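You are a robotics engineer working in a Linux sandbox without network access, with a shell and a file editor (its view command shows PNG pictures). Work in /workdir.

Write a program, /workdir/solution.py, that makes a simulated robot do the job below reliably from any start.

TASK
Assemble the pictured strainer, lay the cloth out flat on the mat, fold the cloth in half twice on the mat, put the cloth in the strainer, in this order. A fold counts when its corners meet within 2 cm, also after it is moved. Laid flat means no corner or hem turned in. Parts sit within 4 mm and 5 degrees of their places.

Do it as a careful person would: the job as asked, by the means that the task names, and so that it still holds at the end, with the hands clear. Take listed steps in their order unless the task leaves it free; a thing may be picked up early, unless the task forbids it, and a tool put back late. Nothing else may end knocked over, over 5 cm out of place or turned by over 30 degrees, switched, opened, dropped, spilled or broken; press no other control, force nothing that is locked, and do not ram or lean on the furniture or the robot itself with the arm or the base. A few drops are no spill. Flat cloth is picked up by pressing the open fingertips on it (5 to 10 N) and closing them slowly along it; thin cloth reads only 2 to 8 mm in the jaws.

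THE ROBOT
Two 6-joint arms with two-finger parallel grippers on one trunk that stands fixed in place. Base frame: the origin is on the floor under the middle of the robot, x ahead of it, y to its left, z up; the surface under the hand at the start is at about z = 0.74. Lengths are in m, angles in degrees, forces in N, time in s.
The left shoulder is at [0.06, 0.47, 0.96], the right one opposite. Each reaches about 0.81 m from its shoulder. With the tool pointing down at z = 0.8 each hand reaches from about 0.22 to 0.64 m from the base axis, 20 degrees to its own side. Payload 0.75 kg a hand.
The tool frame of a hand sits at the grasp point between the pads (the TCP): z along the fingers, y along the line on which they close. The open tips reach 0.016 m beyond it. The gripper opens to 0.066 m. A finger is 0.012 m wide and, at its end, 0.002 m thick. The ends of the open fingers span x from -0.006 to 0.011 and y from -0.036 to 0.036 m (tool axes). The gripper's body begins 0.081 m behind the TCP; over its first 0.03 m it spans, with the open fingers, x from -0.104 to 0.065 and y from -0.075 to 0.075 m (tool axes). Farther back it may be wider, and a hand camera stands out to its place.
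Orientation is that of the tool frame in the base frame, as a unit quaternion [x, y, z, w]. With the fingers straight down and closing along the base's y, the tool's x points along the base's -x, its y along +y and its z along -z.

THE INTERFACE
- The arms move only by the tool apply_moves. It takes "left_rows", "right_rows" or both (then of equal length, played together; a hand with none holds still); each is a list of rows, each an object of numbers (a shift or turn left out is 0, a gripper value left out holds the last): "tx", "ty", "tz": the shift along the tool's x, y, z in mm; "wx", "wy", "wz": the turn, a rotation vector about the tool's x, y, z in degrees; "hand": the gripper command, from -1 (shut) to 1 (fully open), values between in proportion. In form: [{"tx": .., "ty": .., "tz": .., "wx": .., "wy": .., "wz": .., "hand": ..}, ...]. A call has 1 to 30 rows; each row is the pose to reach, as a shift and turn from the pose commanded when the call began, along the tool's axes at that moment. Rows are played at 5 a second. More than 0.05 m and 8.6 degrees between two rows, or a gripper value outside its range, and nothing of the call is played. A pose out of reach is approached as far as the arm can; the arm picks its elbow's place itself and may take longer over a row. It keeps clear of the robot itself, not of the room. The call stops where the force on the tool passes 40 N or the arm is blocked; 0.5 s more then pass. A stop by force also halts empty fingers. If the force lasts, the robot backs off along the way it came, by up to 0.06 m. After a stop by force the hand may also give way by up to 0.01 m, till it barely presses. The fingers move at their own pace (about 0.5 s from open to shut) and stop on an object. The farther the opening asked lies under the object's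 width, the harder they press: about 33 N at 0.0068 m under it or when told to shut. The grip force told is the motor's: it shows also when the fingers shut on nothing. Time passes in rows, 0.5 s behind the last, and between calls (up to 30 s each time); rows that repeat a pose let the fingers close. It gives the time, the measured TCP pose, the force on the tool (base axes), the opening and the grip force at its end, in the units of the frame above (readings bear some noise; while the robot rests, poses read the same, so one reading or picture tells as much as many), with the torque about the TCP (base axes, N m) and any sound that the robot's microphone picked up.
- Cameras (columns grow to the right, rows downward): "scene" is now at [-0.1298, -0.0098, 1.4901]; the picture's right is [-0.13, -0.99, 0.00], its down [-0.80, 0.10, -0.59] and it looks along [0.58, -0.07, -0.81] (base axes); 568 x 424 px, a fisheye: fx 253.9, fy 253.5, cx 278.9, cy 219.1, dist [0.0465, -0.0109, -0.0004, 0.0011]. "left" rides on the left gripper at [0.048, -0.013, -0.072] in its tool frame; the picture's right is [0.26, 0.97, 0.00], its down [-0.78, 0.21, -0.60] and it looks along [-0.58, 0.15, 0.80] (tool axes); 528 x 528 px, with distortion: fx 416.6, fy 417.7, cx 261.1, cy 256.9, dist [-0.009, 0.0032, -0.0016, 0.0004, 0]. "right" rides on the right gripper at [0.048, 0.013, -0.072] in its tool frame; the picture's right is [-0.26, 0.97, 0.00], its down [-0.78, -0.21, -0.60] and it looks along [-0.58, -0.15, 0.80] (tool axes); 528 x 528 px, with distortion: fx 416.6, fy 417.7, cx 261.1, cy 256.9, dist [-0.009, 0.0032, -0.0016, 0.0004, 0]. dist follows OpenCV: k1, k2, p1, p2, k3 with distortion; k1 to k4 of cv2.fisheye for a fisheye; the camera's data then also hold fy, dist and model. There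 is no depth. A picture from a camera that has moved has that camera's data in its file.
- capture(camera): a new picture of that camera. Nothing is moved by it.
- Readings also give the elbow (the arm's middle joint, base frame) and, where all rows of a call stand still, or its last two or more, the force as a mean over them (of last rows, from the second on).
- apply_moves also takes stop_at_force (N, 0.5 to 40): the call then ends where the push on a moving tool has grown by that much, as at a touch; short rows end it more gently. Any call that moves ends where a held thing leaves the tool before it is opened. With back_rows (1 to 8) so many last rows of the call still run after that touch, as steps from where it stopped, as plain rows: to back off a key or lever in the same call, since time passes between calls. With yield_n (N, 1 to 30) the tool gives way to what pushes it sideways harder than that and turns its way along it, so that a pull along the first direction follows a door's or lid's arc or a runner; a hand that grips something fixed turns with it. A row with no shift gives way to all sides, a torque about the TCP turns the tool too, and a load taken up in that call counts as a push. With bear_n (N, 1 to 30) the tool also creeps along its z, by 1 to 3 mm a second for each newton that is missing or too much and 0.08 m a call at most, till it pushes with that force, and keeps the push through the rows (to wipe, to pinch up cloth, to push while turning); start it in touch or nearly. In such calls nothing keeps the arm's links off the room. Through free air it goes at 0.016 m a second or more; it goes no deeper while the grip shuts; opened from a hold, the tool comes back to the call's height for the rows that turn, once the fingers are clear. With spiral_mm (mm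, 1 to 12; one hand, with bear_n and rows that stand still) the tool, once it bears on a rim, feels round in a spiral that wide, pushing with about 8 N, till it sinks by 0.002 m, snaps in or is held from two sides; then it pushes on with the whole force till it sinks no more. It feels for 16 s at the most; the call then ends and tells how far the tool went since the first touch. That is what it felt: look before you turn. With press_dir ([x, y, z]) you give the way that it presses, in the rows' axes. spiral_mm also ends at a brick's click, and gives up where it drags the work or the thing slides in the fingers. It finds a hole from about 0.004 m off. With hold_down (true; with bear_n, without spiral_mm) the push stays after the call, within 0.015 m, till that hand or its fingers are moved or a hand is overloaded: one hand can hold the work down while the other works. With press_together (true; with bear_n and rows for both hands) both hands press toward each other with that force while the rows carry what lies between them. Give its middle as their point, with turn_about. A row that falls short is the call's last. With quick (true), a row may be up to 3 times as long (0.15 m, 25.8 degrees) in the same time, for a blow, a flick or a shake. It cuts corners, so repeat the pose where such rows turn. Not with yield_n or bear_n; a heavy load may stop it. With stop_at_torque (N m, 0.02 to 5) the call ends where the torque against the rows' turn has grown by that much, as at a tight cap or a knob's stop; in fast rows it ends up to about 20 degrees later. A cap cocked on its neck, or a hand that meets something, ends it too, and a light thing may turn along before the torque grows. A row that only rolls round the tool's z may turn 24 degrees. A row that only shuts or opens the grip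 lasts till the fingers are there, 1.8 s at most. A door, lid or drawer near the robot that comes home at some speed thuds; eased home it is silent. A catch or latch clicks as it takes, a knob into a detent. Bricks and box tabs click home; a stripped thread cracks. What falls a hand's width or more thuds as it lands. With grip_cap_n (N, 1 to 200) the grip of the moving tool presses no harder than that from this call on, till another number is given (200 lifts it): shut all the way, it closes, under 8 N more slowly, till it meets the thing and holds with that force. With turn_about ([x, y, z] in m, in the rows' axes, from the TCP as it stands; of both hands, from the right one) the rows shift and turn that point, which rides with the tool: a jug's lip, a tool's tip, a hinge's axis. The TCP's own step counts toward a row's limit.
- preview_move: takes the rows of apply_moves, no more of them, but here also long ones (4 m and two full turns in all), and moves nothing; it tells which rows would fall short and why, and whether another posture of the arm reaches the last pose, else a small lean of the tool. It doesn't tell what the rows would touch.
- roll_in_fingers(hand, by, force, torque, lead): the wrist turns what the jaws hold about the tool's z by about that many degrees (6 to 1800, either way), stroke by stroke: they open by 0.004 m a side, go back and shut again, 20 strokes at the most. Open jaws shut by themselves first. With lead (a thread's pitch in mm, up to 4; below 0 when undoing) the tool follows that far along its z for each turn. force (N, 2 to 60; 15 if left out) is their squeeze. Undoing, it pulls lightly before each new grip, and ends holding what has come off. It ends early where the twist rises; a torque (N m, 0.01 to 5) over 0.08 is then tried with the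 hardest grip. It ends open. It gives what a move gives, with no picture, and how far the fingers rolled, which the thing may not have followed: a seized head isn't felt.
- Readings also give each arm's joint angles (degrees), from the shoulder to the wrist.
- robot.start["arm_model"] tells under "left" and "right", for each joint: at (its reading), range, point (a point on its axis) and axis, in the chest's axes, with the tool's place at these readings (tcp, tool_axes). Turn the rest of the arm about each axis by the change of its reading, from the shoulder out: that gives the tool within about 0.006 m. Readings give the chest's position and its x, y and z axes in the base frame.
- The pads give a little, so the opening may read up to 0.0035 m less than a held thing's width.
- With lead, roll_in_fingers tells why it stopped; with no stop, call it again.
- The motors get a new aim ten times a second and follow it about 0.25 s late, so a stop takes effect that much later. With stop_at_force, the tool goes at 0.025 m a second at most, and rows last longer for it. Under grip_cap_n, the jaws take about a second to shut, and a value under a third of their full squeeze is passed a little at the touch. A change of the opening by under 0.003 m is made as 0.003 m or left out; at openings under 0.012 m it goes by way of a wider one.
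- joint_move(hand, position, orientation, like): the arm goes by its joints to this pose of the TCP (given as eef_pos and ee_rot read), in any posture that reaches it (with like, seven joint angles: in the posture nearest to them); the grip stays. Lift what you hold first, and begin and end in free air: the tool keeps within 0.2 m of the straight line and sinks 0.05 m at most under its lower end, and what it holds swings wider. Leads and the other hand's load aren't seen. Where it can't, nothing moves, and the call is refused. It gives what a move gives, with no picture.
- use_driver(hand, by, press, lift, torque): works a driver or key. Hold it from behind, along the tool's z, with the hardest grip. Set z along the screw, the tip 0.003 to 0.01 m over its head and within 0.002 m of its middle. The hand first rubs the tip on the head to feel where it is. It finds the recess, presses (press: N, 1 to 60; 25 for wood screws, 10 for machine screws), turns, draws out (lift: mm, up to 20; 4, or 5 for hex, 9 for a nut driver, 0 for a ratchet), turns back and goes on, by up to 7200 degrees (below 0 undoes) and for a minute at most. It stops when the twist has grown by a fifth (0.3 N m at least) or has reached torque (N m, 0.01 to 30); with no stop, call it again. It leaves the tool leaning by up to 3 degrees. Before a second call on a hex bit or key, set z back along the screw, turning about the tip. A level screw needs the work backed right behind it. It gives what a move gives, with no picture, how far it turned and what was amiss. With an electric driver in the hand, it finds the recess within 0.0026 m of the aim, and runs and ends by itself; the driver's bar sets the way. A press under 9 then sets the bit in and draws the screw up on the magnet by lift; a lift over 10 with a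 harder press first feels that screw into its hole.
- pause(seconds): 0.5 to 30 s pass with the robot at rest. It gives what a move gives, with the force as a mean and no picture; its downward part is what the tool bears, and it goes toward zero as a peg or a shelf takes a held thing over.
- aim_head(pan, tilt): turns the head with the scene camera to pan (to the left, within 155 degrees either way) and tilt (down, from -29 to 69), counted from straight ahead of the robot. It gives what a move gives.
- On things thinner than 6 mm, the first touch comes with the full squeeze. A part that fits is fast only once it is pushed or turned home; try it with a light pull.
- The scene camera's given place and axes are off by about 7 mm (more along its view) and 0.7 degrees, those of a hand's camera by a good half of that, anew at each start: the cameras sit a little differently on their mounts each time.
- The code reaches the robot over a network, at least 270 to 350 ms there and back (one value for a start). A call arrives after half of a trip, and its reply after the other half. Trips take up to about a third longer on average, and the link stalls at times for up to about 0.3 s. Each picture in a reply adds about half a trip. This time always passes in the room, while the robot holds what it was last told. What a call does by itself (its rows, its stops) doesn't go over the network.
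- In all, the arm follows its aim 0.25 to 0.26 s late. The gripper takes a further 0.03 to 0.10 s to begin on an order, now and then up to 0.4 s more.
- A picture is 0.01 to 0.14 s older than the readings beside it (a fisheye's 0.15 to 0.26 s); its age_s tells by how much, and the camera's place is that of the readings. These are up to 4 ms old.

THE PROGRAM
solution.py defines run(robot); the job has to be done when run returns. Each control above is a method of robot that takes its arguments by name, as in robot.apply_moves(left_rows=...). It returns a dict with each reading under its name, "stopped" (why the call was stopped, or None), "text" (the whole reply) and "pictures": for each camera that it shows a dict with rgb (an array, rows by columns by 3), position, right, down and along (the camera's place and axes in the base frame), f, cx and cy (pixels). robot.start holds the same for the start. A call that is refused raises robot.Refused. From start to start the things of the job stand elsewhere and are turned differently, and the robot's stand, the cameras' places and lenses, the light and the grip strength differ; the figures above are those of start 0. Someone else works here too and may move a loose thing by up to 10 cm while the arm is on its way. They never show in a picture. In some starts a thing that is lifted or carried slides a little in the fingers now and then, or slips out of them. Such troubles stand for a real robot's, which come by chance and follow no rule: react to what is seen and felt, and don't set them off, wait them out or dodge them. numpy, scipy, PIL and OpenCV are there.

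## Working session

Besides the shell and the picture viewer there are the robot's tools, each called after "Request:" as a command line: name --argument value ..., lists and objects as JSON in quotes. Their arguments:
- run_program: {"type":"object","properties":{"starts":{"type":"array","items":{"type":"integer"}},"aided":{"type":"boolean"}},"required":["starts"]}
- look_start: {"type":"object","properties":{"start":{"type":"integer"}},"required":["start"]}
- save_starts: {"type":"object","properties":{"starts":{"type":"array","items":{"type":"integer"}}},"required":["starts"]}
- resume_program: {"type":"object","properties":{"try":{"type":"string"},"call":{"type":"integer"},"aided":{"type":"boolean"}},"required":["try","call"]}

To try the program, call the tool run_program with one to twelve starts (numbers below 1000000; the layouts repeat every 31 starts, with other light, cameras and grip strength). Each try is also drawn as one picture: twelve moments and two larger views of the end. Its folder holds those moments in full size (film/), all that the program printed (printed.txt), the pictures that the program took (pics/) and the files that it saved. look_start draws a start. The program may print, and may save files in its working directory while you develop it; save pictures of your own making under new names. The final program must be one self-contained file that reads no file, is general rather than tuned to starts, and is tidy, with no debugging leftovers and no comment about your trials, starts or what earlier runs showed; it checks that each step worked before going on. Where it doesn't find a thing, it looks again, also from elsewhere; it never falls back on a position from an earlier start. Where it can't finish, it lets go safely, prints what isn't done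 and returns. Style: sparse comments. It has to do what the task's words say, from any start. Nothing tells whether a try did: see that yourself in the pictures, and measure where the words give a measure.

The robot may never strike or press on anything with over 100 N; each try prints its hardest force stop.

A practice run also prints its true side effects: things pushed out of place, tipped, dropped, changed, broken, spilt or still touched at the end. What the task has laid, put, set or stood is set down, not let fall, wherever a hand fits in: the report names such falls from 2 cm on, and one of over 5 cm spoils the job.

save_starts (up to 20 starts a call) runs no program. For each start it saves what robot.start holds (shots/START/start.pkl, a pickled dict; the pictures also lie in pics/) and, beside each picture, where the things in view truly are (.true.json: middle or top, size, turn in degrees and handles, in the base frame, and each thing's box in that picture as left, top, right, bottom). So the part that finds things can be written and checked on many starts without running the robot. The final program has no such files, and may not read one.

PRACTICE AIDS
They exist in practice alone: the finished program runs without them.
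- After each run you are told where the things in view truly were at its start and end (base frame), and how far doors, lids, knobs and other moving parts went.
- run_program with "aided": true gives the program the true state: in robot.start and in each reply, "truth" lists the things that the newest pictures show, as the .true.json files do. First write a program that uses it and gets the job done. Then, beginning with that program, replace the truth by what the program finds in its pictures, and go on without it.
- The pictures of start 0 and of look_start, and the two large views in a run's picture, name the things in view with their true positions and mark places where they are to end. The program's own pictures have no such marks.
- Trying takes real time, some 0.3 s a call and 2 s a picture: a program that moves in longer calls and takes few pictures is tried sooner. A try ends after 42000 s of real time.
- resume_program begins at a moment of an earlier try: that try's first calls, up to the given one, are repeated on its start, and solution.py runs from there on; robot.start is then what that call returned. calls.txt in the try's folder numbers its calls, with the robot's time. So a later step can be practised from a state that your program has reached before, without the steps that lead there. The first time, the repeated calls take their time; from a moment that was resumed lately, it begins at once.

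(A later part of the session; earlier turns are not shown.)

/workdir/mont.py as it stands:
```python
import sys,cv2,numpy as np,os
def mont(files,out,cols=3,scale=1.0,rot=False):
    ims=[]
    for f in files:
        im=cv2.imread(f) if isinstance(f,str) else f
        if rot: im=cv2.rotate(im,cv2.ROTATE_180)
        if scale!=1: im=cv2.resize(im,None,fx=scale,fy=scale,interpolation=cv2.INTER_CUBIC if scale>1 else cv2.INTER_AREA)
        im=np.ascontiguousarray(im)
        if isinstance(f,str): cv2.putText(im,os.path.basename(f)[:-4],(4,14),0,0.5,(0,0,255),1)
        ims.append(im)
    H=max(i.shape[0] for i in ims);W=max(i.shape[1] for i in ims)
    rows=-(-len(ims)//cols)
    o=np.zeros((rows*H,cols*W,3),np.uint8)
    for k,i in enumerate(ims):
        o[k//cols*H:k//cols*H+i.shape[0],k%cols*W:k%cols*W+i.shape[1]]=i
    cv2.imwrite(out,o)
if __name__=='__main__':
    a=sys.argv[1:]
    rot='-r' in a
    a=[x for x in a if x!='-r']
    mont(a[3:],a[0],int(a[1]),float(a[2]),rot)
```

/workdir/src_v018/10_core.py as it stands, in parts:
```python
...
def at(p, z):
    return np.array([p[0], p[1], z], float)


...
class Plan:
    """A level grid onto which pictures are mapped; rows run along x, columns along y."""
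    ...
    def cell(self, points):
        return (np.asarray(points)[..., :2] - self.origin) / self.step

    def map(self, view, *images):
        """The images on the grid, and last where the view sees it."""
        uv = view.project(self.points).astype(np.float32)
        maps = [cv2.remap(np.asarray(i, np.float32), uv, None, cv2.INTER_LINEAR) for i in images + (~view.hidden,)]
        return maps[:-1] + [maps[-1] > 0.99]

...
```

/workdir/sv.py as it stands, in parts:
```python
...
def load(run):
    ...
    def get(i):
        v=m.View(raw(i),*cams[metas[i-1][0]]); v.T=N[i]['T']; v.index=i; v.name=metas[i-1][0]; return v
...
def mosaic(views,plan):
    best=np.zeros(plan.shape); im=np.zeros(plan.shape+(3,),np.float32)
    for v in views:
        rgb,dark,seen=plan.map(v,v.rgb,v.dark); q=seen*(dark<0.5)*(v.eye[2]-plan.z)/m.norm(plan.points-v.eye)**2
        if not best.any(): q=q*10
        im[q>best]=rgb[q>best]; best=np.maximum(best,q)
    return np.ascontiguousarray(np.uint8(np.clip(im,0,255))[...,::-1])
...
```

```bash
cd /workdir && for s in 0 1 2 3 4 5 6 7 8 9 10 11; do echo -n "$s: "; tail -1 runs/019_start$s/calls.txt; done; ls -la runs/019_start8/ runs/019_start8/film; cat runs/019_start8/printed.txt; ls -la --time-style=full-iso runs/019_start*/dbg.txt
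```

```text
0: 644 1300.0 s apply_moves
1: 744 1279.5 s capture
2: 595 1289.9 s capture
3: 587 1255.8 s capture
4: 623 1278.2 s capture
5: 758 1289.7 s capture
6: 731 1354.6 s apply_moves
7: 622 1262.3 s capture
8: 700 1202.2 s apply_moves
9: 598 1217.4 s capture
10: 530 1119.8 s capture
11: 718 1255.9 s capture
runs/019_start8/:
total 1228
drwxr-xr-x  4 agent agent    4096 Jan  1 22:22 .
drwxr-xr-x 84 agent agent    4096 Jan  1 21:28 ..
-rw-r--r--  1 agent agent   16149 Jan  1  1970 calls.txt
-rw-r--r--  1 agent agent   31245 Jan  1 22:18 dbg.txt
drwxr-xr-x  2 agent agent    4096 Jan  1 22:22 film
-rw-r--r--  1 agent agent 1062365 Jan  1  1970 film.png
drwxr-xr-x  2 agent agent   12288 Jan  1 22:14 pics
-rw-r--r--  1 agent agent       0 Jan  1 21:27 printed.txt
-rw-r--r--  1 agent agent  113432 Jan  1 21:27 solution.py

runs/019_start8/film:
total 2248
drwxr-xr-x 2 agent agent   4096 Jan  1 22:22 .
drwxr-xr-x 4 agent agent   4096 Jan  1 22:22 ..
-rw-r--r-- 1 agent agent 204600 Jan  1  1970 00_0s.png
-rw-r--r-- 1 agent agent 185968 Jan  1  1970 01_39s.png
-rw-r--r-- 1 agent agent 188654 Jan  1  1970 02_90s.png
-rw-r--r-- 1 agent agent 184865 Jan  1  1970 03_136s.png
-rw-r--r-- 1 agent agent 186347 Jan  1  1970 04_212s.png
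-rw-r--r-- 1 agent agent 185483 Jan  1  1970 05_292s.png
-rw-r--r-- 1 agent agent 184264 Jan  1  1970 06_452s.png
-rw-r--r-- 1 agent agent 193395 Jan  1  1970 07_590s.png
-rw-r--r-- 1 agent agent 189109 Jan  1  1970 08_736s.png
-rw-r--r-- 1 agent agent 188454 Jan  1  1970 09_866s.png
-rw-r--r-- 1 agent agent 182866 Jan  1  1970 10_1068s.png
-rw-r--r-- 1 agent agent 188781 Jan  1  1970 11_1202s.png
-rw-r--r-- 1 agent agent 32380 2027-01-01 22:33:42.546154641 +0000 runs/019_start0/dbg.txt
-rw-r--r-- 1 agent agent 29395 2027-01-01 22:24:47.742132084 +0000 runs/019_start1/dbg.txt
-rw-r--r-- 1 agent agent 24061 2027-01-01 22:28:23.770141196 +0000 runs/019_start10/dbg.txt
-rw-r--r-- 1 agent agent 32586 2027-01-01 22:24:14.010130661 +0000 runs/019_start11/dbg.txt
-rw-r--r-- 1 agent agent 28318 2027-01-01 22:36:22.986161408 +0000 runs/019_start2/dbg.txt
-rw-r--r-- 1 agent agent 25655 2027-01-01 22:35:24.342158935 +0000 runs/019_start3/dbg.txt
-rw-r--r-- 1 agent agent 30737 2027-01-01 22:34:13.478155946 +0000 runs/019_start4/dbg.txt
-rw-r--r-- 1 agent agent 29153 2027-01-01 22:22:38.726126642 +0000 runs/019_start5/dbg.txt
-rw-r--r-- 1 agent agent 32510 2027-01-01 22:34:44.738157264 +0000 runs/019_start6/dbg.txt
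-rw-r--r-- 1 agent agent 25327 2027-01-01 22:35:51.826160094 +0000 runs/019_start7/dbg.txt
-rw-r--r-- 1 agent agent 31245 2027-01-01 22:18:11.498115371 +0000 runs/019_start8/dbg.txt
-rw-r--r-- 1 agent agent 26737 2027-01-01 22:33:06.314153113 +0000 runs/019_start9/dbg.txt
```

View /workdir/runs/019_start8/film.png

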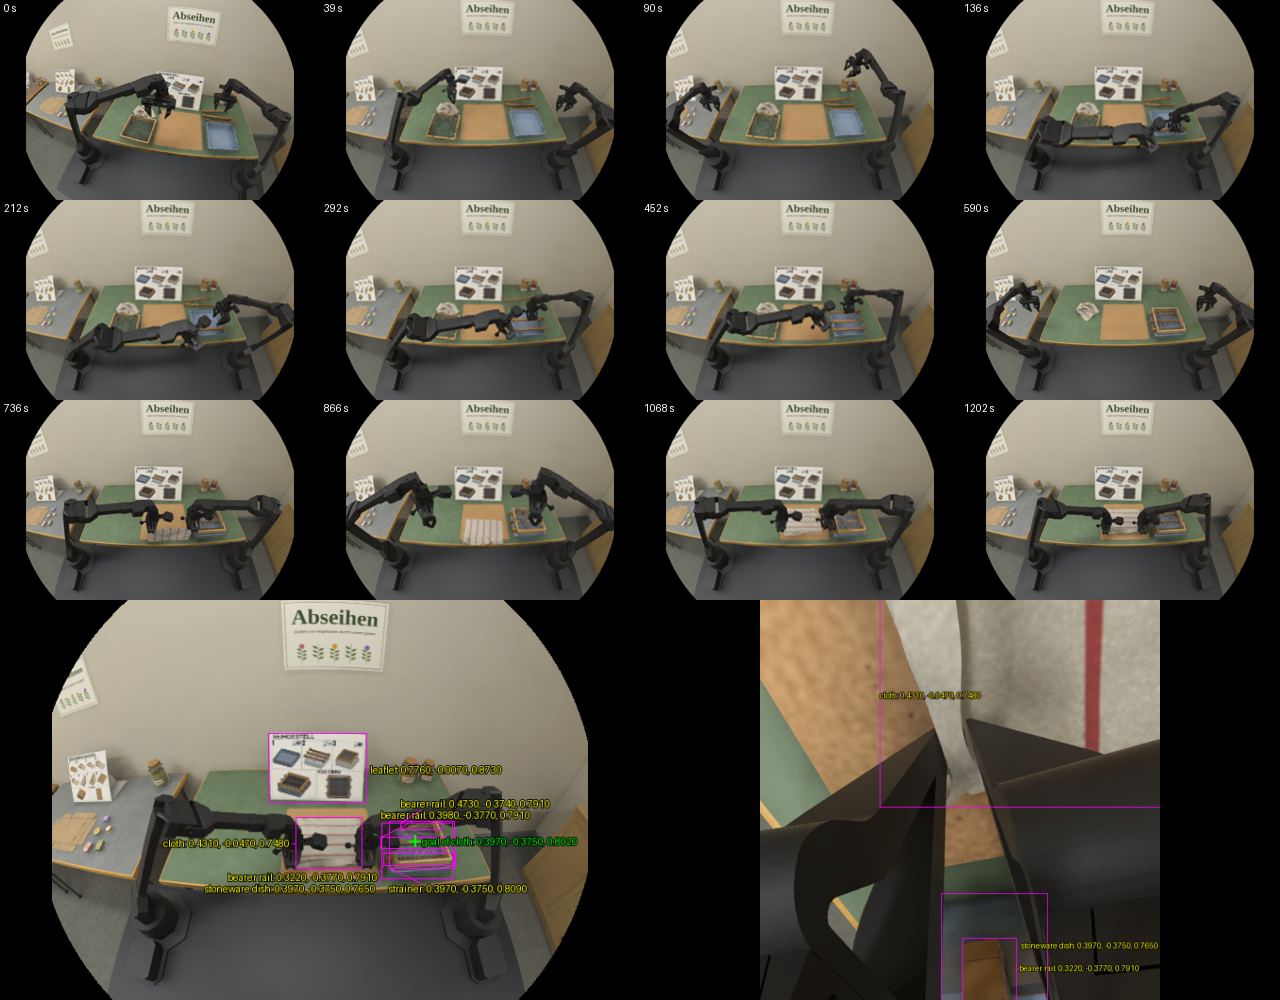

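```bash
cd /workdir && for s in 0 1 2 3 4 5 6 7 8 9 10 11; do echo -n "$s: "; awk '{c[$4]++} END {for (k in c) printf "%s=%d ", k, c[k]}' runs/019_start$s/calls.txt; echo; done; head -3 runs/019_start8/calls.txt; dmesg 2>/dev/null | tail -5; free -m; cat /sys/fs/cgroup/memory.events /sys/fs/cgroup/memory.max /sys/fs/cgroup/memory.peak 2>/dev/null; df -h /workdir | tail -1
```

```text
0: joint_move=2 aim_head=3 apply_moves=496 capture=126 pause=17 
1: joint_move=3 aim_head=3 apply_moves=597 capture=131 pause=10 
2: joint_move=6 aim_head=2 apply_moves=456 capture=113 pause=18 
3: joint_move=3 aim_head=2 apply_moves=474 capture=95 pause=13 
4: joint_move=6 aim_head=2 apply_moves=482 capture=117 pause=16 
5: joint_move=2 aim_head=2 apply_moves=619 capture=127 pause=8 
6: joint_move=4 aim_head=2 apply_moves=574 capture=137 pause=14 
7: joint_move=2 aim_head=2 apply_moves=501 capture=105 pause=12 
8: joint_move=6 aim_head=2 apply_moves=557 capture=124 pause=11 
9: joint_move=2 aim_head=3 apply_moves=476 capture=103 pause=14 
10: joint_move=2 aim_head=2 apply_moves=423 capture=90 pause=13 
11: joint_move=7 aim_head=4 apply_moves=569 capture=129 pause=9 
1 0.9 s joint_move
2 2.0 s joint_move
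3 5.7 s apply_moves
               total        used        free      shared  buff/cache   available
Mem:            3984         380        3557          13         277        3604
Swap:              0           0           0
/dev/vda        252G  4.3G   77G   6% /
```

```bash
cd /workdir && cat sumr.py && python3 sumr.py 019 2 3 4 5
```

```text
"""sumr.py RUN [starts]: one line per cloth step"""
import sys,glob,re
run=sys.argv[1]
ds=[f'runs/{run}_start{s}' for s in sys.argv[2:]] or sorted(glob.glob(f'runs/{run}_start*'),key=lambda d:int(d.split('start')[1]))
for d in ds:
    L=open(d+'/dbg.txt').read().split('\n'); line=''
    print('==',d)
    for l in L:
        m=re.match(r'\[(\d+) (\d+)s p(\d+)\] (.*)',l)
        if not m: continue
        n,t,p,x=m.groups(); w=x.split()
        if w[0]=='STATE':
            if line: print(line)
            line=f"{n}/p{p} open {w[2]}"
        elif w[0]=='CORNER': line+=f" C{w[1][0]} off{w[-2]}"
        elif w[0]=='HEM': line+=f" H{w[1]}R{w[2]}"
        elif w[0]=='hem': line+=' (%s %s %s)'%(w[1][:4],w[2][:3],re.search(r'\[(\d+, \d+)\]',x)[1])
        elif w[0]=='pinched': line+=' P'+'/'.join(str(round(float(v)*1000,1)) for v in re.findall(r"', ([\d.e-]+),",x))
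        elif w[0]=='kite': line+=f" kite{w[2]}"
        elif w[0]=='tip': line+=' tip'+re.search(r'off (\d+) ([\d.]{3,4})',x)[0][3:]
        elif w[0]=='stretched': line+=f' str{w[1][:5]}>{w[2][:5]}'
        elif w[0]=='STEP': line+=' '+w[2][0]
        elif w[0]=='STOPPED': line+=' STOP:'+('arm' if 'other arm' in x else 'slip' if 'left the tool' in x else x[8:60])
        elif w[0] in('TROUBLE','NO'): line+=' !'+x[8:40]
        elif w[0] in('FLAT','FOLD1','FOLD2','STOWED','MOVED'): print(line); line=f'{n}/p{p} '+x[:110]
    print(line)
== runs/019_start2
200/p49 open 0.27 Cl off2 P1.1 P1.1 kite0.46 tip 1 0.35 P2.2 str0.296>0.341 T
232/p52 open 0.44 Cl off5 P1.8 kite0.4 tip 21 0.29 F
254/p57 open 0.41 H3R0 (12.9 inf 10, 86) !no hem of the cloth is in reach F
258/p59 open 0.41 Cl off86 P2.2 kite0.42 tip 0 0.24 F
275/p62 open 0.44 H0R2 (11.7 inf 88, 0) !no hem of the cloth is in reach F
279/p64 open 0.44 Cl off93 P1.8 kite0.39 tip 2 0.25 P1.8 str0.208>0.254 T
306/p67 open 0.61 Cl off1 P2.2 kite0.4 tip 5 0.27 F
327/p72 open 0.41 H1R0 (9.65 7.0 6, 4) P1.8/1.8 T
343/p74 open 0.95 H2R1 (6.19 6.0 0, 16) (6.19 12. 16, 0) (6.83 3.3 3, 0) P2.2/2.2 T
360/p76 open 0.87 H3R2 (4.61 7.7 2, 5) (4.61 11. 5, 2) (5.34 7.4 10, 5) (8.37 3.9 15, 2) P2.2/1.8 STOP:left hand out of reach, approached as far as the arm F
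381/p78 open 0.68 H0R1 (9.94 6.4 36, 6) P0.0/1.4 P1.8 T
405/p80 open 0.98
405/p80 FLAT open 0.98 top 0.76 [[283, -139, 7], [300, 118, 16], [568, 111, 1], [546, -144, 8]] sides [257 269 256 263 P2.2/2.2
425/p85 FOLD1 open 0.52 gaps [([-3, -13, 12], 21), ([-18, -12, 6], 7)] most 271 [[301, -148, 7], [303, 110, 21], [306, STOP:right hand out of reach, approached as far as the ar
437/p87 FOLD2 open 0.52 gaps [([-6, -271, -2], 7), ([15, -246, -20], 1)] most 271 [[301, -148, 7], [303, 110, 21], [30
437/p87 open 0.52 H1R2 (3.31 5.2 131, 124) (5.88 3.3 2, 2) P2.5/2.2 T
454/p89 open 0.43 H2R0 (4.46 3.3 86, 90) (4.47 3.3 86, 90) (4.93 5.4 2, 8) P6.5/3.6 T
471/p91 open 0.45 Cl off98 P2.2 kite0.39 tip 1 0.27 F
491/p96 open 0.41 H3R1 (6.24 inf 56, 101) !no hem of the cloth is in reach F
495/p98 open 0.41 Cl off56 P2.9 kite0.37 tip 10 0.26 F
512/p101 open 0.38 Cl off8 P2.2 kite0.49 tip 37 0.27 F
535/p106 open 0.5 H0R0 (11.7 5.3 18, 102) P3.2/1.8 T
550/p108 open 0.53 H1R1 (12.2 3.3 1, 61) P1.4/7.6 T
567/p110 open 0.39 Cl off3 P2.2 kite0.37 tip 54 0.27 P6.8 str0.212>0.249 T
595/p113 open 0.76
== runs/019_start3
275/p60 open 0.29 Cl off104 P0.0 P2.7 kite0.35 tip 2 0.29 P2.4 str0.226>0.263 T
308/p63 open 0.67 H0R2 (4.46 3.8 0, 3) (4.51 3.8 1, 3) P2.2/2.2 T
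324/p65 open 0.95 H1R0 (5.68 6.7 3, 3) (5.68 inf 3, 3) (6.51 3.6 3, 1) (7.05 6.8 3, 16) P3.0/3.6 T
341/p67 open 0.77 H2R1 (6.22 6.0 3, 14) P2.2/2.1 T
359/p69 open 0.86 H3R2 (5.02 4.0 25, 18) (6.26 7.8 10, 10) P4.1/2.3 T
374/p71 open 0.87 Cl off11 P1.9 kite0.41 tip 63 0.26 P0.0 P7.3 str0.195>0.229 T
410/p74 open 0.42 H0R1 (12.1 5.8 13, 39) P1.5/0.0 P1.9 T
434/p76 open 0.68 H1R2 (8.08 3.5 13, 72) (9.11 6.4 1, 13) (9.11 11. 13, 1) P2.2/2.5 T
452/p78 open 0.69 H2R0 (7.10 3.6 15, 71) (8.41 6.8 1, 28) P4.0/2.4 T
467/p80 open 0.6 Cl off1 P2.5 kite0.39 tip 37 0.26 P2.1 str0.216>0.257 T
496/p83 open 0.46 Cl off11 P8.9 STOP:slip F
512/p85 open 0.27 Cl off44 P2.0 kite0.35 tip 1 0.27 P2.4 str0.212>0.249 T
539/p88 open 0.57 H3R1 (12.2 7.9 42, 47) P2.5/2.1 T
558/p92 open 0.28 Cl off22 P2.4 kite0.39 tip 2 0.26 P1.6 str0.198>0.236 T
== runs/019_start4
250/p58 open 0.28 Cl off4 P2.0 kite0.37 tip 1 0.32 P2.0 str0.256>0.296 T
279/p61 open 0.52 H1R0 (5.76 5.7 1, 3) P2.9/2.0 T
296/p63 open 0.94 H2R1 (4.43 6.6 8, 1) (5.58 6.2 1, 1) (5.58 12. 1, 1) (6.96 8.4 8, 4) (6.96 inf 4, 8) P2.7/2.1 T
313/p65 open 0.96 H3R2 (4.54 6.4 9, 3) (4.54 inf 3, 9) (6.11 6.6 9, 8) P4.1/1.3 P2.9 STOP:right hand out of reach, approached as far as the ar F
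340/p67 open 0.7 H0R1 (11.5 3.4 2, 6) P2.2/1.8 T
357/p69 open 0.96
357/p69 FLAT open 0.96 top 0.763 [[289, -150, 7], [286, 114, 11], [550, 126, 9], [552, -126, 19]] sides [264 264 252 2 P2.0/2.4
377/p74 FOLD1 open 0.5 gaps [([11, -28, -24], 3), ([4, -6, -9], 14)] most 274 [[441, -155, 3], [436, 113, 14], [432, 1 P4.1/3.6
400/p81 FOLD2 open 0.27 gaps [([17, 34, 18], 19), ([5, 0, 10], 12)] most 42 [[448, -43, 2], [453, -43, 12], [450, -33, P2.9
422/p87 MOVED open 0.24 gaps [([162, 126, -10], 15), ([-54, 32, -11], 34)] most 217 [[280, -152, 25], [268, -155, 34], P2.8
440/p91 MOVED open 0.26 gaps [([-122, -168, 16], 17), ([-8, -9, 27], 44)] most 208 [[373, -98, 17], [365, -108, 44], [
440/p91 open 0.26 Cl off44 P3.1 kite0.28 tip 6 0.26 F
461/p96 open 0.29 Cl off4 P2.4 kite0.37 tip 2 0.27 F
479/p99 open 0.38 Cl off7 P2.1 kite0.45 tip 16 0.28 P1.7 str0.256>0.301 T
506/p102 open 0.51 H1R2 (9.36 6.4 3, 27) (11.2 9.6 58, 90) P2.4/0.0 P2.0 T
531/p104 open 0.82 H2R0 (6.43 5.4 17, 3) (8.57 7.6 17, 2) (8.57 inf 2, 17) (8.72 3.2 2, 10) P2.0/2.1 T
549/p106 open 0.97 H3R1 (5.97 8.1 8, 12) (7.25 7.0 1, 12) (7.25 18. 12, 1) (9.28 6.8 8, 9) (9.28 inf 9, 8) P0.0/6.4 P2.9 T
577/p110 open 0.73 H0R0 (5.68 5.5 32, 18) (6.81 9.7 152, 234) STOP:slip P6.0/7.1 F
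595/p114 open 0.77 Cl off4 P2.1 kite0.33 tip 25 0.24 P1.8 str0.202>0.242 T
623/p117 open 0.32
== runs/019_start5
549/p104 open 0.22 Cl off2 P6.7 kite0.38 tip 65 0.22 P1.6 str0.155>0.199 T
576/p107 open 0.33 Cl off1 P0.0 P0.0 F
594/p109 open 0.34 Cl off92 P1.9 kite0.37 tip 42 0.27 P1.9 str0.241>0.265 T
621/p112 open 0.44 Cl off5 P2.2 kite0.43 tip 6 0.34 P2.2 str0.287>0.330 T
648/p115 open 0.4 H2R1 (10.2 3.5 3, 15) P6.7/2.6 T
666/p117 open 0.83 H3R2 (6.27 7.4 8, 15) P8.0/1.6 T
682/p119 open 0.86 H0R1 (4.93 5.6 4, 15) (6.82 4.5 4, 5) (6.82 11. 5, 4) P2.2/6.4 T
701/p121 open 0.97 Cl off2 P8.6 kite0.34 tip 2 0.25 P2.9 str0.190>0.216 T
729/p124 open 0.32 Cl off69 P9.0 kite0.38 tip 7 0.24 P2.2 str0.202>0.250 T
758/p127 open 0.5
```

```bash
cd /workdir && cat pv.py sv.py cv1.py; grep -h "STATE open 0.9\|flat?" runs/019_start{0,1,2,3,4,5,6,7,8,9,10,11}/dbg.txt | cut -c1-190
```

```text
"""pv.py cols scale [-r] RUN:i,j,k-l ... -> v/a.png (pictures by their index in dbg.txt)"""
import sys,glob,os,cv2,numpy as np
from mont import mont
def pics(run):
    import pickle
    n=sum(len(c[2]['pictures']) for c in pickle.load(open(f'/workdir/runs/{run}/log.pkl','rb'))[1] if not isinstance(c[2],str))
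    return [f for f in sorted(glob.glob(f'/workdir/runs/{run}/pics/*.png'),key=lambda f:int(os.path.basename(f).split('_')[0])) if not os.path.basename(f).startswith('000_')][-n:]
if __name__=='__main__':
    a=sys.argv[1:]; rot='-r' in a; a=[x for x in a if x!='-r']; ims=[]
    for spec in a[2:]:
        run,idx=spec.split(':'); P=pics(run)
        for part in idx.split(','):
            lo,_,hi=part.partition('~')
            for i in range(int(lo),int(hi or lo)+1):
                if i>len(P): continue
                f=P[i-1 if i>0 else i]; im=cv2.imread(f)
                if rot and 'scene' not in f: im=cv2.rotate(im,cv2.ROTATE_180)
                if 'scene' in f: im=cv2.resize(im[70:290,150:414],None,fx=2,fy=2,interpolation=cv2.INTER_CUBIC)
                im=np.ascontiguousarray(im); cv2.putText(im,f'{run[4:].replace("start","s")} p{i}',(4,24),0,0.9,(0,0,255),2); ims.append(im)
    mont(ims,'/workdir/v/a.png',int(a[0]),float(a[1]))
"""Offline access to the Sights of a run: sights(run) -> list of (pic index, views, centre, true corners)"""
import replay,pickle,numpy as np,cv2,sys,os
from pv import pics
m=replay.module()
def load(run):
    start,calls,notes=pickle.load(open(f'/workdir/runs/{run}/log.pkl','rb'))
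    P=pics(run); metas=[(c,p) for call in calls if not isinstance(call[2],str) for c,p in call[2]['pictures'].items()]
    N={k['index']:k for t,n,k in notes if t=='view'}
    def raw(i):
        p=dict(metas[i-1][1]); p['rgb']=cv2.imread(P[i-1])[...,::-1].copy(); return p
    cache=f'/workdir/runs/{run}/cal.pkl'
    for t,n,k in notes:
        if t=='cal': pickle.dump((k['mat'],k['cams'],k['true_mat']),open(cache,'wb'))
    if not os.path.exists(cache):
        dbg=m.dbg; m.dbg=lambda *a:None; m.DBG['pics']=0
        rec=m.Recorder(replay.Fake('/workdir/runs/'+run)); rig=m.Rig(rec); mat=m.calibrate(rig); m.dbg=dbg
        pickle.dump((mat,{a.name:(a.balance,a.fingers) for a in rig.arms}|{'scene':(rig.scene_balance,None)},np.array(m.truth('mat')[0]['top']) if m.truth('mat') else None),open(cache,'wb'))
    mat,cams,true_mat=pickle.load(open(cache,'rb'))
    def get(i):
        v=m.View(raw(i),*cams[metas[i-1][0]]); v.T=N[i]['T']; v.index=i; v.name=metas[i-1][0]; return v
    out=[]
    for t,n,k in notes:
        if t=='sight':
            c=m.apply(mat,np.array(k['cloth'][0]['own_corners'])-true_mat) if k['cloth'] else None
            out.append((k['views'][-1] if k['views'] else 0,k['views'],k['centre'],c))
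    return mat,get,out
def mosaic(views,plan):
    best=np.zeros(plan.shape); im=np.zeros(plan.shape+(3,),np.float32)
    for v in views:
        rgb,dark,seen=plan.map(v,v.rgb,v.dark); q=seen*(dark<0.5)*(v.eye[2]-plan.z)/m.norm(plan.points-v.eye)**2
        if not best.any(): q=q*10
        im[q>best]=rgb[q>best]; best=np.maximum(best,q)
    return np.ascontiguousarray(np.uint8(np.clip(im,0,255))[...,::-1])
def draw(views,centre,c,label,half=0.22,extra=None):
    plan=m.Plan(m.at(centre,m.MAT_TOP),half,half,0.001); im=mosaic(views,plan)
    pt=lambda p:tuple(int(x) for x in np.round(plan.cell(p))[::-1])
    if extra: extra(im,pt)
    im=np.ascontiguousarray(im[::-1,::-1]); pt2=lambda p:tuple(plan.shape[0]-1-x for x in pt(p))
    if c is not None:
        for k,p in enumerate(c): cv2.circle(im,pt2(p),3,(255,0,0),-1); cv2.putText(im,str(k),tuple(np.add(pt2(p),4)),0,0.5,(255,0,0),2)
    cv2.putText(im,label,(4,20),0,0.7,(0,0,255),2); return im
if __name__=='__main__':
    from mont import mont
    ims=[]
    for spec in sys.argv[3:]:
        run,idx=spec.split(':'); mat,get,S=load(run)
        for k in (range(len(S)) if idx=='*' else map(int,idx.split(','))):
            if k<len(S):
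                i,vs,centre,c=S[k]; ims.append(draw([get(j) for j in vs],centre if c is None else (c.max(0)+c.min(0))/2,c,f'{run[4:].replace("start","s")} #{k} p{i}'))
    mont(ims,'/workdir/v/a.png',int(sys.argv[1]),float(sys.argv[2]))
"""cv1.py cols scale RUN:k,k|* ... : draws corners and hems found in logged sights"""
import sv,sys,cv2,numpy as np
from mont import mont
m=sv.m; ims=[]
for spec in sys.argv[3:]:
    run,idx=spec.split(':'); mat,get,S=sv.load(run)
    for k in (range(len(S)) if idx=='*' else map(int,idx.split(','))):
        if k>=len(S): continue
        i,vs,centre,c=S[k]; views=[get(j) for j in vs]
        if not views: continue
        s=m.Sight(views,m.at(centre,centre[2]-0.001))
        cs=s.corners if s.found else []; hs=s.hems() if s.found else []
        def extra(im,pt):
            for p in s.outline: im[tuple(np.clip(pt(p)[::-1],0,im.shape[0]-1))]=(0,255,255)
            for n,x in enumerate(cs): cv2.circle(im,pt(x.place),9 if n==0 else 5,(0,0,255) if n==0 else (0,200,0),2)
            for h in hs[:1]: cv2.line(im,pt(h[1].place),pt(h[2].place),(255,0,255),2)
        err=lambda p:int(1000*m.norm(c[:,:2]-p[:2]).min()) if c is not None else -1
        r=s.rectangle() if s.found else None
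        print(run,k,'area %.2f'%s.area,'whole',int(s.whole),'corners',[(round(x.doubt,1),int(x.angle),err(x.place)) for x in cs[:4]],'hems',[(round(h[0],1),err(h[1].place),err(h[2].place)) for h in hs[:2]], 'rect' if s.area>0.8 else '', (np.round(r[1]*1000).astype(int).tolist(),int(r[2]*1000),[err(p) for p in r[0]]) if s.area>0.8 else '')
        ims.append(sv.draw(views,s.middle,c,f'{run[4:].replace("start","s")} #{k}',extra=extra))
mont(ims,'/workdir/v/a.png',int(sys.argv[1]),float(sys.argv[2]))
[392 683s p80] flat? 0.9405 [276.5 245.6 273.2] [247.4] 0.0134 [31, 27, 8, 4] [0.013  0.0007 0.001 ] -0.0911
[530 1015s p102] flat? 1.2097 [514.8 336.  475.6] [271.5] 0.1374 [156, 156, 148, 63] [-0.0921 -0.0176  0.001 ] 4.0639
[547 1070s p104] STATE open 0.96 top 0.767 [[302, 147, 4], [292, -110, 10], [556, -139, 8], [563, 114, 23]] sides [257 266 254 264]
[547 1070s p104] flat? 1.0194 [273.3 266.7 276.1] [272.4] 0.0086 [1, 11, 11, 22] [-0.0025 -0.0067  0.001 ] -4.3757
[343 636s p74] STATE open 0.95 top 0.759 [[551, 128, 6], [298, 112, 1], [305, -156, 8], [557, -129, 1]] sides [253 268 253 257]
[343 636s p74] flat? 1.0056 [262.  272.4 282.5] [266.] 0.0142 [12, 0, 23, 12] [-0.0056  0.0051  0.001 ] 4.8181
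[405 791s p80] STATE open 0.98 top 0.76 [[283, -139, 7], [300, 118, 16], [568, 111, 1], [546, -144, 8]] sides [257 269 256 263]
[405 791s p80] flat? 1.0359 [272.6 275.3 275. ] [276.7] 0.0112 [2, 1, 10, 6] [-0.0118  0.0036  0.001 ] -2.2361
[324 565s p65] STATE open 0.95 top 0.759 [[572, 154, 1], [315, 148, 1], [314, -119, 1], [553, -100, 1]] sides [257 267 240 255]
[324 565s p65] flat? 1.0049 [270.7 269.7 272.2] [274.8] 0.0151 [11, 16, 20, 3] [-0.0055  0.0079  0.001 ] 0.8514
[296 486s p63] STATE open 0.94 top 0.759 [[561, 137, 3], [309, 120, 2], [314, -148, 1], [569, -128, 1]] sides [253 268 256 265]
[296 486s p63] flat? 0.9973 [272.  271.  271.7] [269.3] 0.018 [10, 18, 1, 8] [0.0034 0.0139 0.001 ] 4.754
[313 537s p65] STATE open 0.96 top 0.764 [[269, 109, 8], [527, 99, 14], [523, -173, 8], [283, -141, 20]] sides [258 272 242 251]
[313 537s p65] flat? 1.0195 [265.  268.5 281.1] [278.4] 0.022 [3, 24, 8, 9] [-0.0283 -0.013   0.001 ] -2.691
[357 640s p69] STATE open 0.96 top 0.763 [[289, -150, 7], [286, 114, 11], [550, 126, 9], [552, -126, 19]] sides [264 264 252 265]
[357 640s p69] flat? 1.0329 [270.2 276.2 278.2] [274.2] 0.0095 [9, 3, 19, 7] [-0.0052  0.0057  0.001 ] 3.9571
[549 1106s p106] STATE open 0.97 top 0.766 [[313, -146, 16], [307, 98, 22], [565, 131, 8], [563, -129, 11]] sides [244 261 260 251]
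[549 1106s p106] flat? 1.0269 [273.3 265.9 277.8] [278.8] 0.0221 [31, 1, 12, 8] [0.0061 0.0124 0.001 ] 2.8627
[577 1169s p110] flat? 1.4871 [356.9 431.9 466.6] [418.6] 0.1954 [142, 319, 201, 157] [-0.1642 -0.0099  0.001 ] -36.4184
[701 1140s p121] STATE open 0.97 top 0.757 [[569, -127, 3], [566, 142, 1], [295, 146, 4], [301, -122, 1]] sides [269 271 268 268]
[617 1051s p113] flat? 0.9389 [268.2 233.5 281.5] [261.7] 0.0253 [3, 37, 8, 16] [-0.0121 -0.0074  0.001 ] -3.2829
[635 1131s p115] STATE open 0.97 top 0.759 [[574, 138, 3], [309, 130, 1], [315, -141, 8], [583, -135, 2]] sides [265 271 268 273]
[635 1131s p115] flat? 1.0297 [273.5 278.  273.7] [270.] 0.0119 [1, 4, 3, 4] [ 0.0059 -0.0133  0.001 ] 2.0237
[488 711s p94] STATE open 0.97 top 0.758 [[566, 126, 1], [557, -148, 1], [293, -130, 5], [292, 140, 5]] sides [274 265 270 274]
[488 711s p94] flat? 1.0281 [268.6 265.4 280.1] [280.8] 0.0117 [1, 7, 1, 6] [-0.0003 -0.0136  0.001 ] -3.2029
[650 1073s p118] flat? 0.9482 [275.8 237.8 267.2] [266.4] 0.0138 [1, 25, 23, 11] [0.0139 0.0035 0.001 ] 1.5386
[402 711s p79] STATE open 0.95 top 0.763 [[533, 118, 1], [316, 133, 9], [316, -137, 14], [553, -118, 3]] sides [217 270 238 237]
[402 711s p79] flat? 1.024 [273.3 279.2 281.7] [264.9] 0.0257 [6, 3, 45, 36] [ 0.0061 -0.0065  0.001 ] -0.5804
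[436 863s p79] STATE open 0.94 top 0.759 [[576, -95, 13], [315, -112, 1], [301, 148, 1], [536, 164, 1]] sides [262 260 236 262]
[436 863s p79] flat? 1.0073 [269.  273.  275.2] [266.1] 0.0145 [9, 1, 6, 29] [0.0056 0.0217 0.001 ] 4.5351
[467 942s p83] flat? 0.942 [255.2 259.1 280.6] [254.1] 0.0254 [16, 2, 9, 51] [-0.0074  0.0138  0.001 ] 7.802
[583 920s p104] STATE open 0.98 top 0.756 [[554, 124, 4], [289, 111, 4], [292, -159, 5], [563, -151, 1]] sides [265 270 271 275]
[583 920s p104] flat? 1.0375 [270.6 274.9 275.4] [274.4] 0.0082 [0, 2, 1, 4] [-0.0052  0.0019  0.001 ] 2.9827
[599 954s p106] STATE open 0.93 top 0.76 [[536, 128, 3], [299, 113, 4], [297, -159, 5], [560, -144, 1]] sides [237 272 263 273]
[599 954s p106] flat? 0.9927 [269.8 269.1 280.8] [252.9] 0.0138 [0, 1, 2, 6] [-0.0055  0.0055  0.001 ] 4.0674
[653 1095s p114] STATE open 0.96 top 0.756 [[310, 117, 9], [568, 111, 11], [558, -164, 3], [299, -148, 9]] sides [258 275 260 265]
[653 1095s p114] flat? 1.022 [271.2 267.2 281. ] [270.4] 0.0093 [7, 1, 3, 15] [0.0048 0.0011 0.001 ] -1.565
```

```bash
cd /workdir && cat > sp.py <<'EOF'
"""sp.py cols scale half RUN:p,p ... : plan views of the sights that end with these pictures, true corners marked with their height"""
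import sv,sys,cv2,numpy as np
from mont import mont
m=sv.m; ims=[]; half=float(sys.argv[3])
for spec in sys.argv[4:]:
    run,idx=spec.split(':'); mat,get,S=sv.load(run)
    for p in map(int,idx.split(',')):
        i,vs,centre,c=[s for s in S if s[0]<=p][-1]
        views=[get(j) for j in vs]
        plan=m.Plan(m.at((c.max(0)+c.min(0))/2,m.MAT_TOP),half,half,0.0007); im=np.ascontiguousarray(sv.mosaic(views,plan)[::-1,::-1])
        for k,q in enumerate(c):
            u=tuple(plan.shape[0]-1-int(x) for x in np.round(plan.cell(q))[::-1])
            cv2.circle(im,u,3,(255,0,0),-1); cv2.putText(im,str(int(1000*(q[2]-m.MAT_TOP))),tuple(np.add(u,4)),0,0.7,(255,0,0),2)
        cv2.putText(im,f'{run[4:].replace("start","s")} p{i}',(4,20),0,0.7,(0,0,255),2); ims.append(im)
mont(ims,'/workdir/v/a.png',int(sys.argv[1]),float(sys.argv[2]))
EOF
python3 sp.py 4 0.75 0.175 019_start0:104 019_start2:74,80 019_start3:65 019_start4:63,65,69,106 019_start5:121 019_start9:79 019_start10:79 019_start11:114
```

```text
(no output)
```

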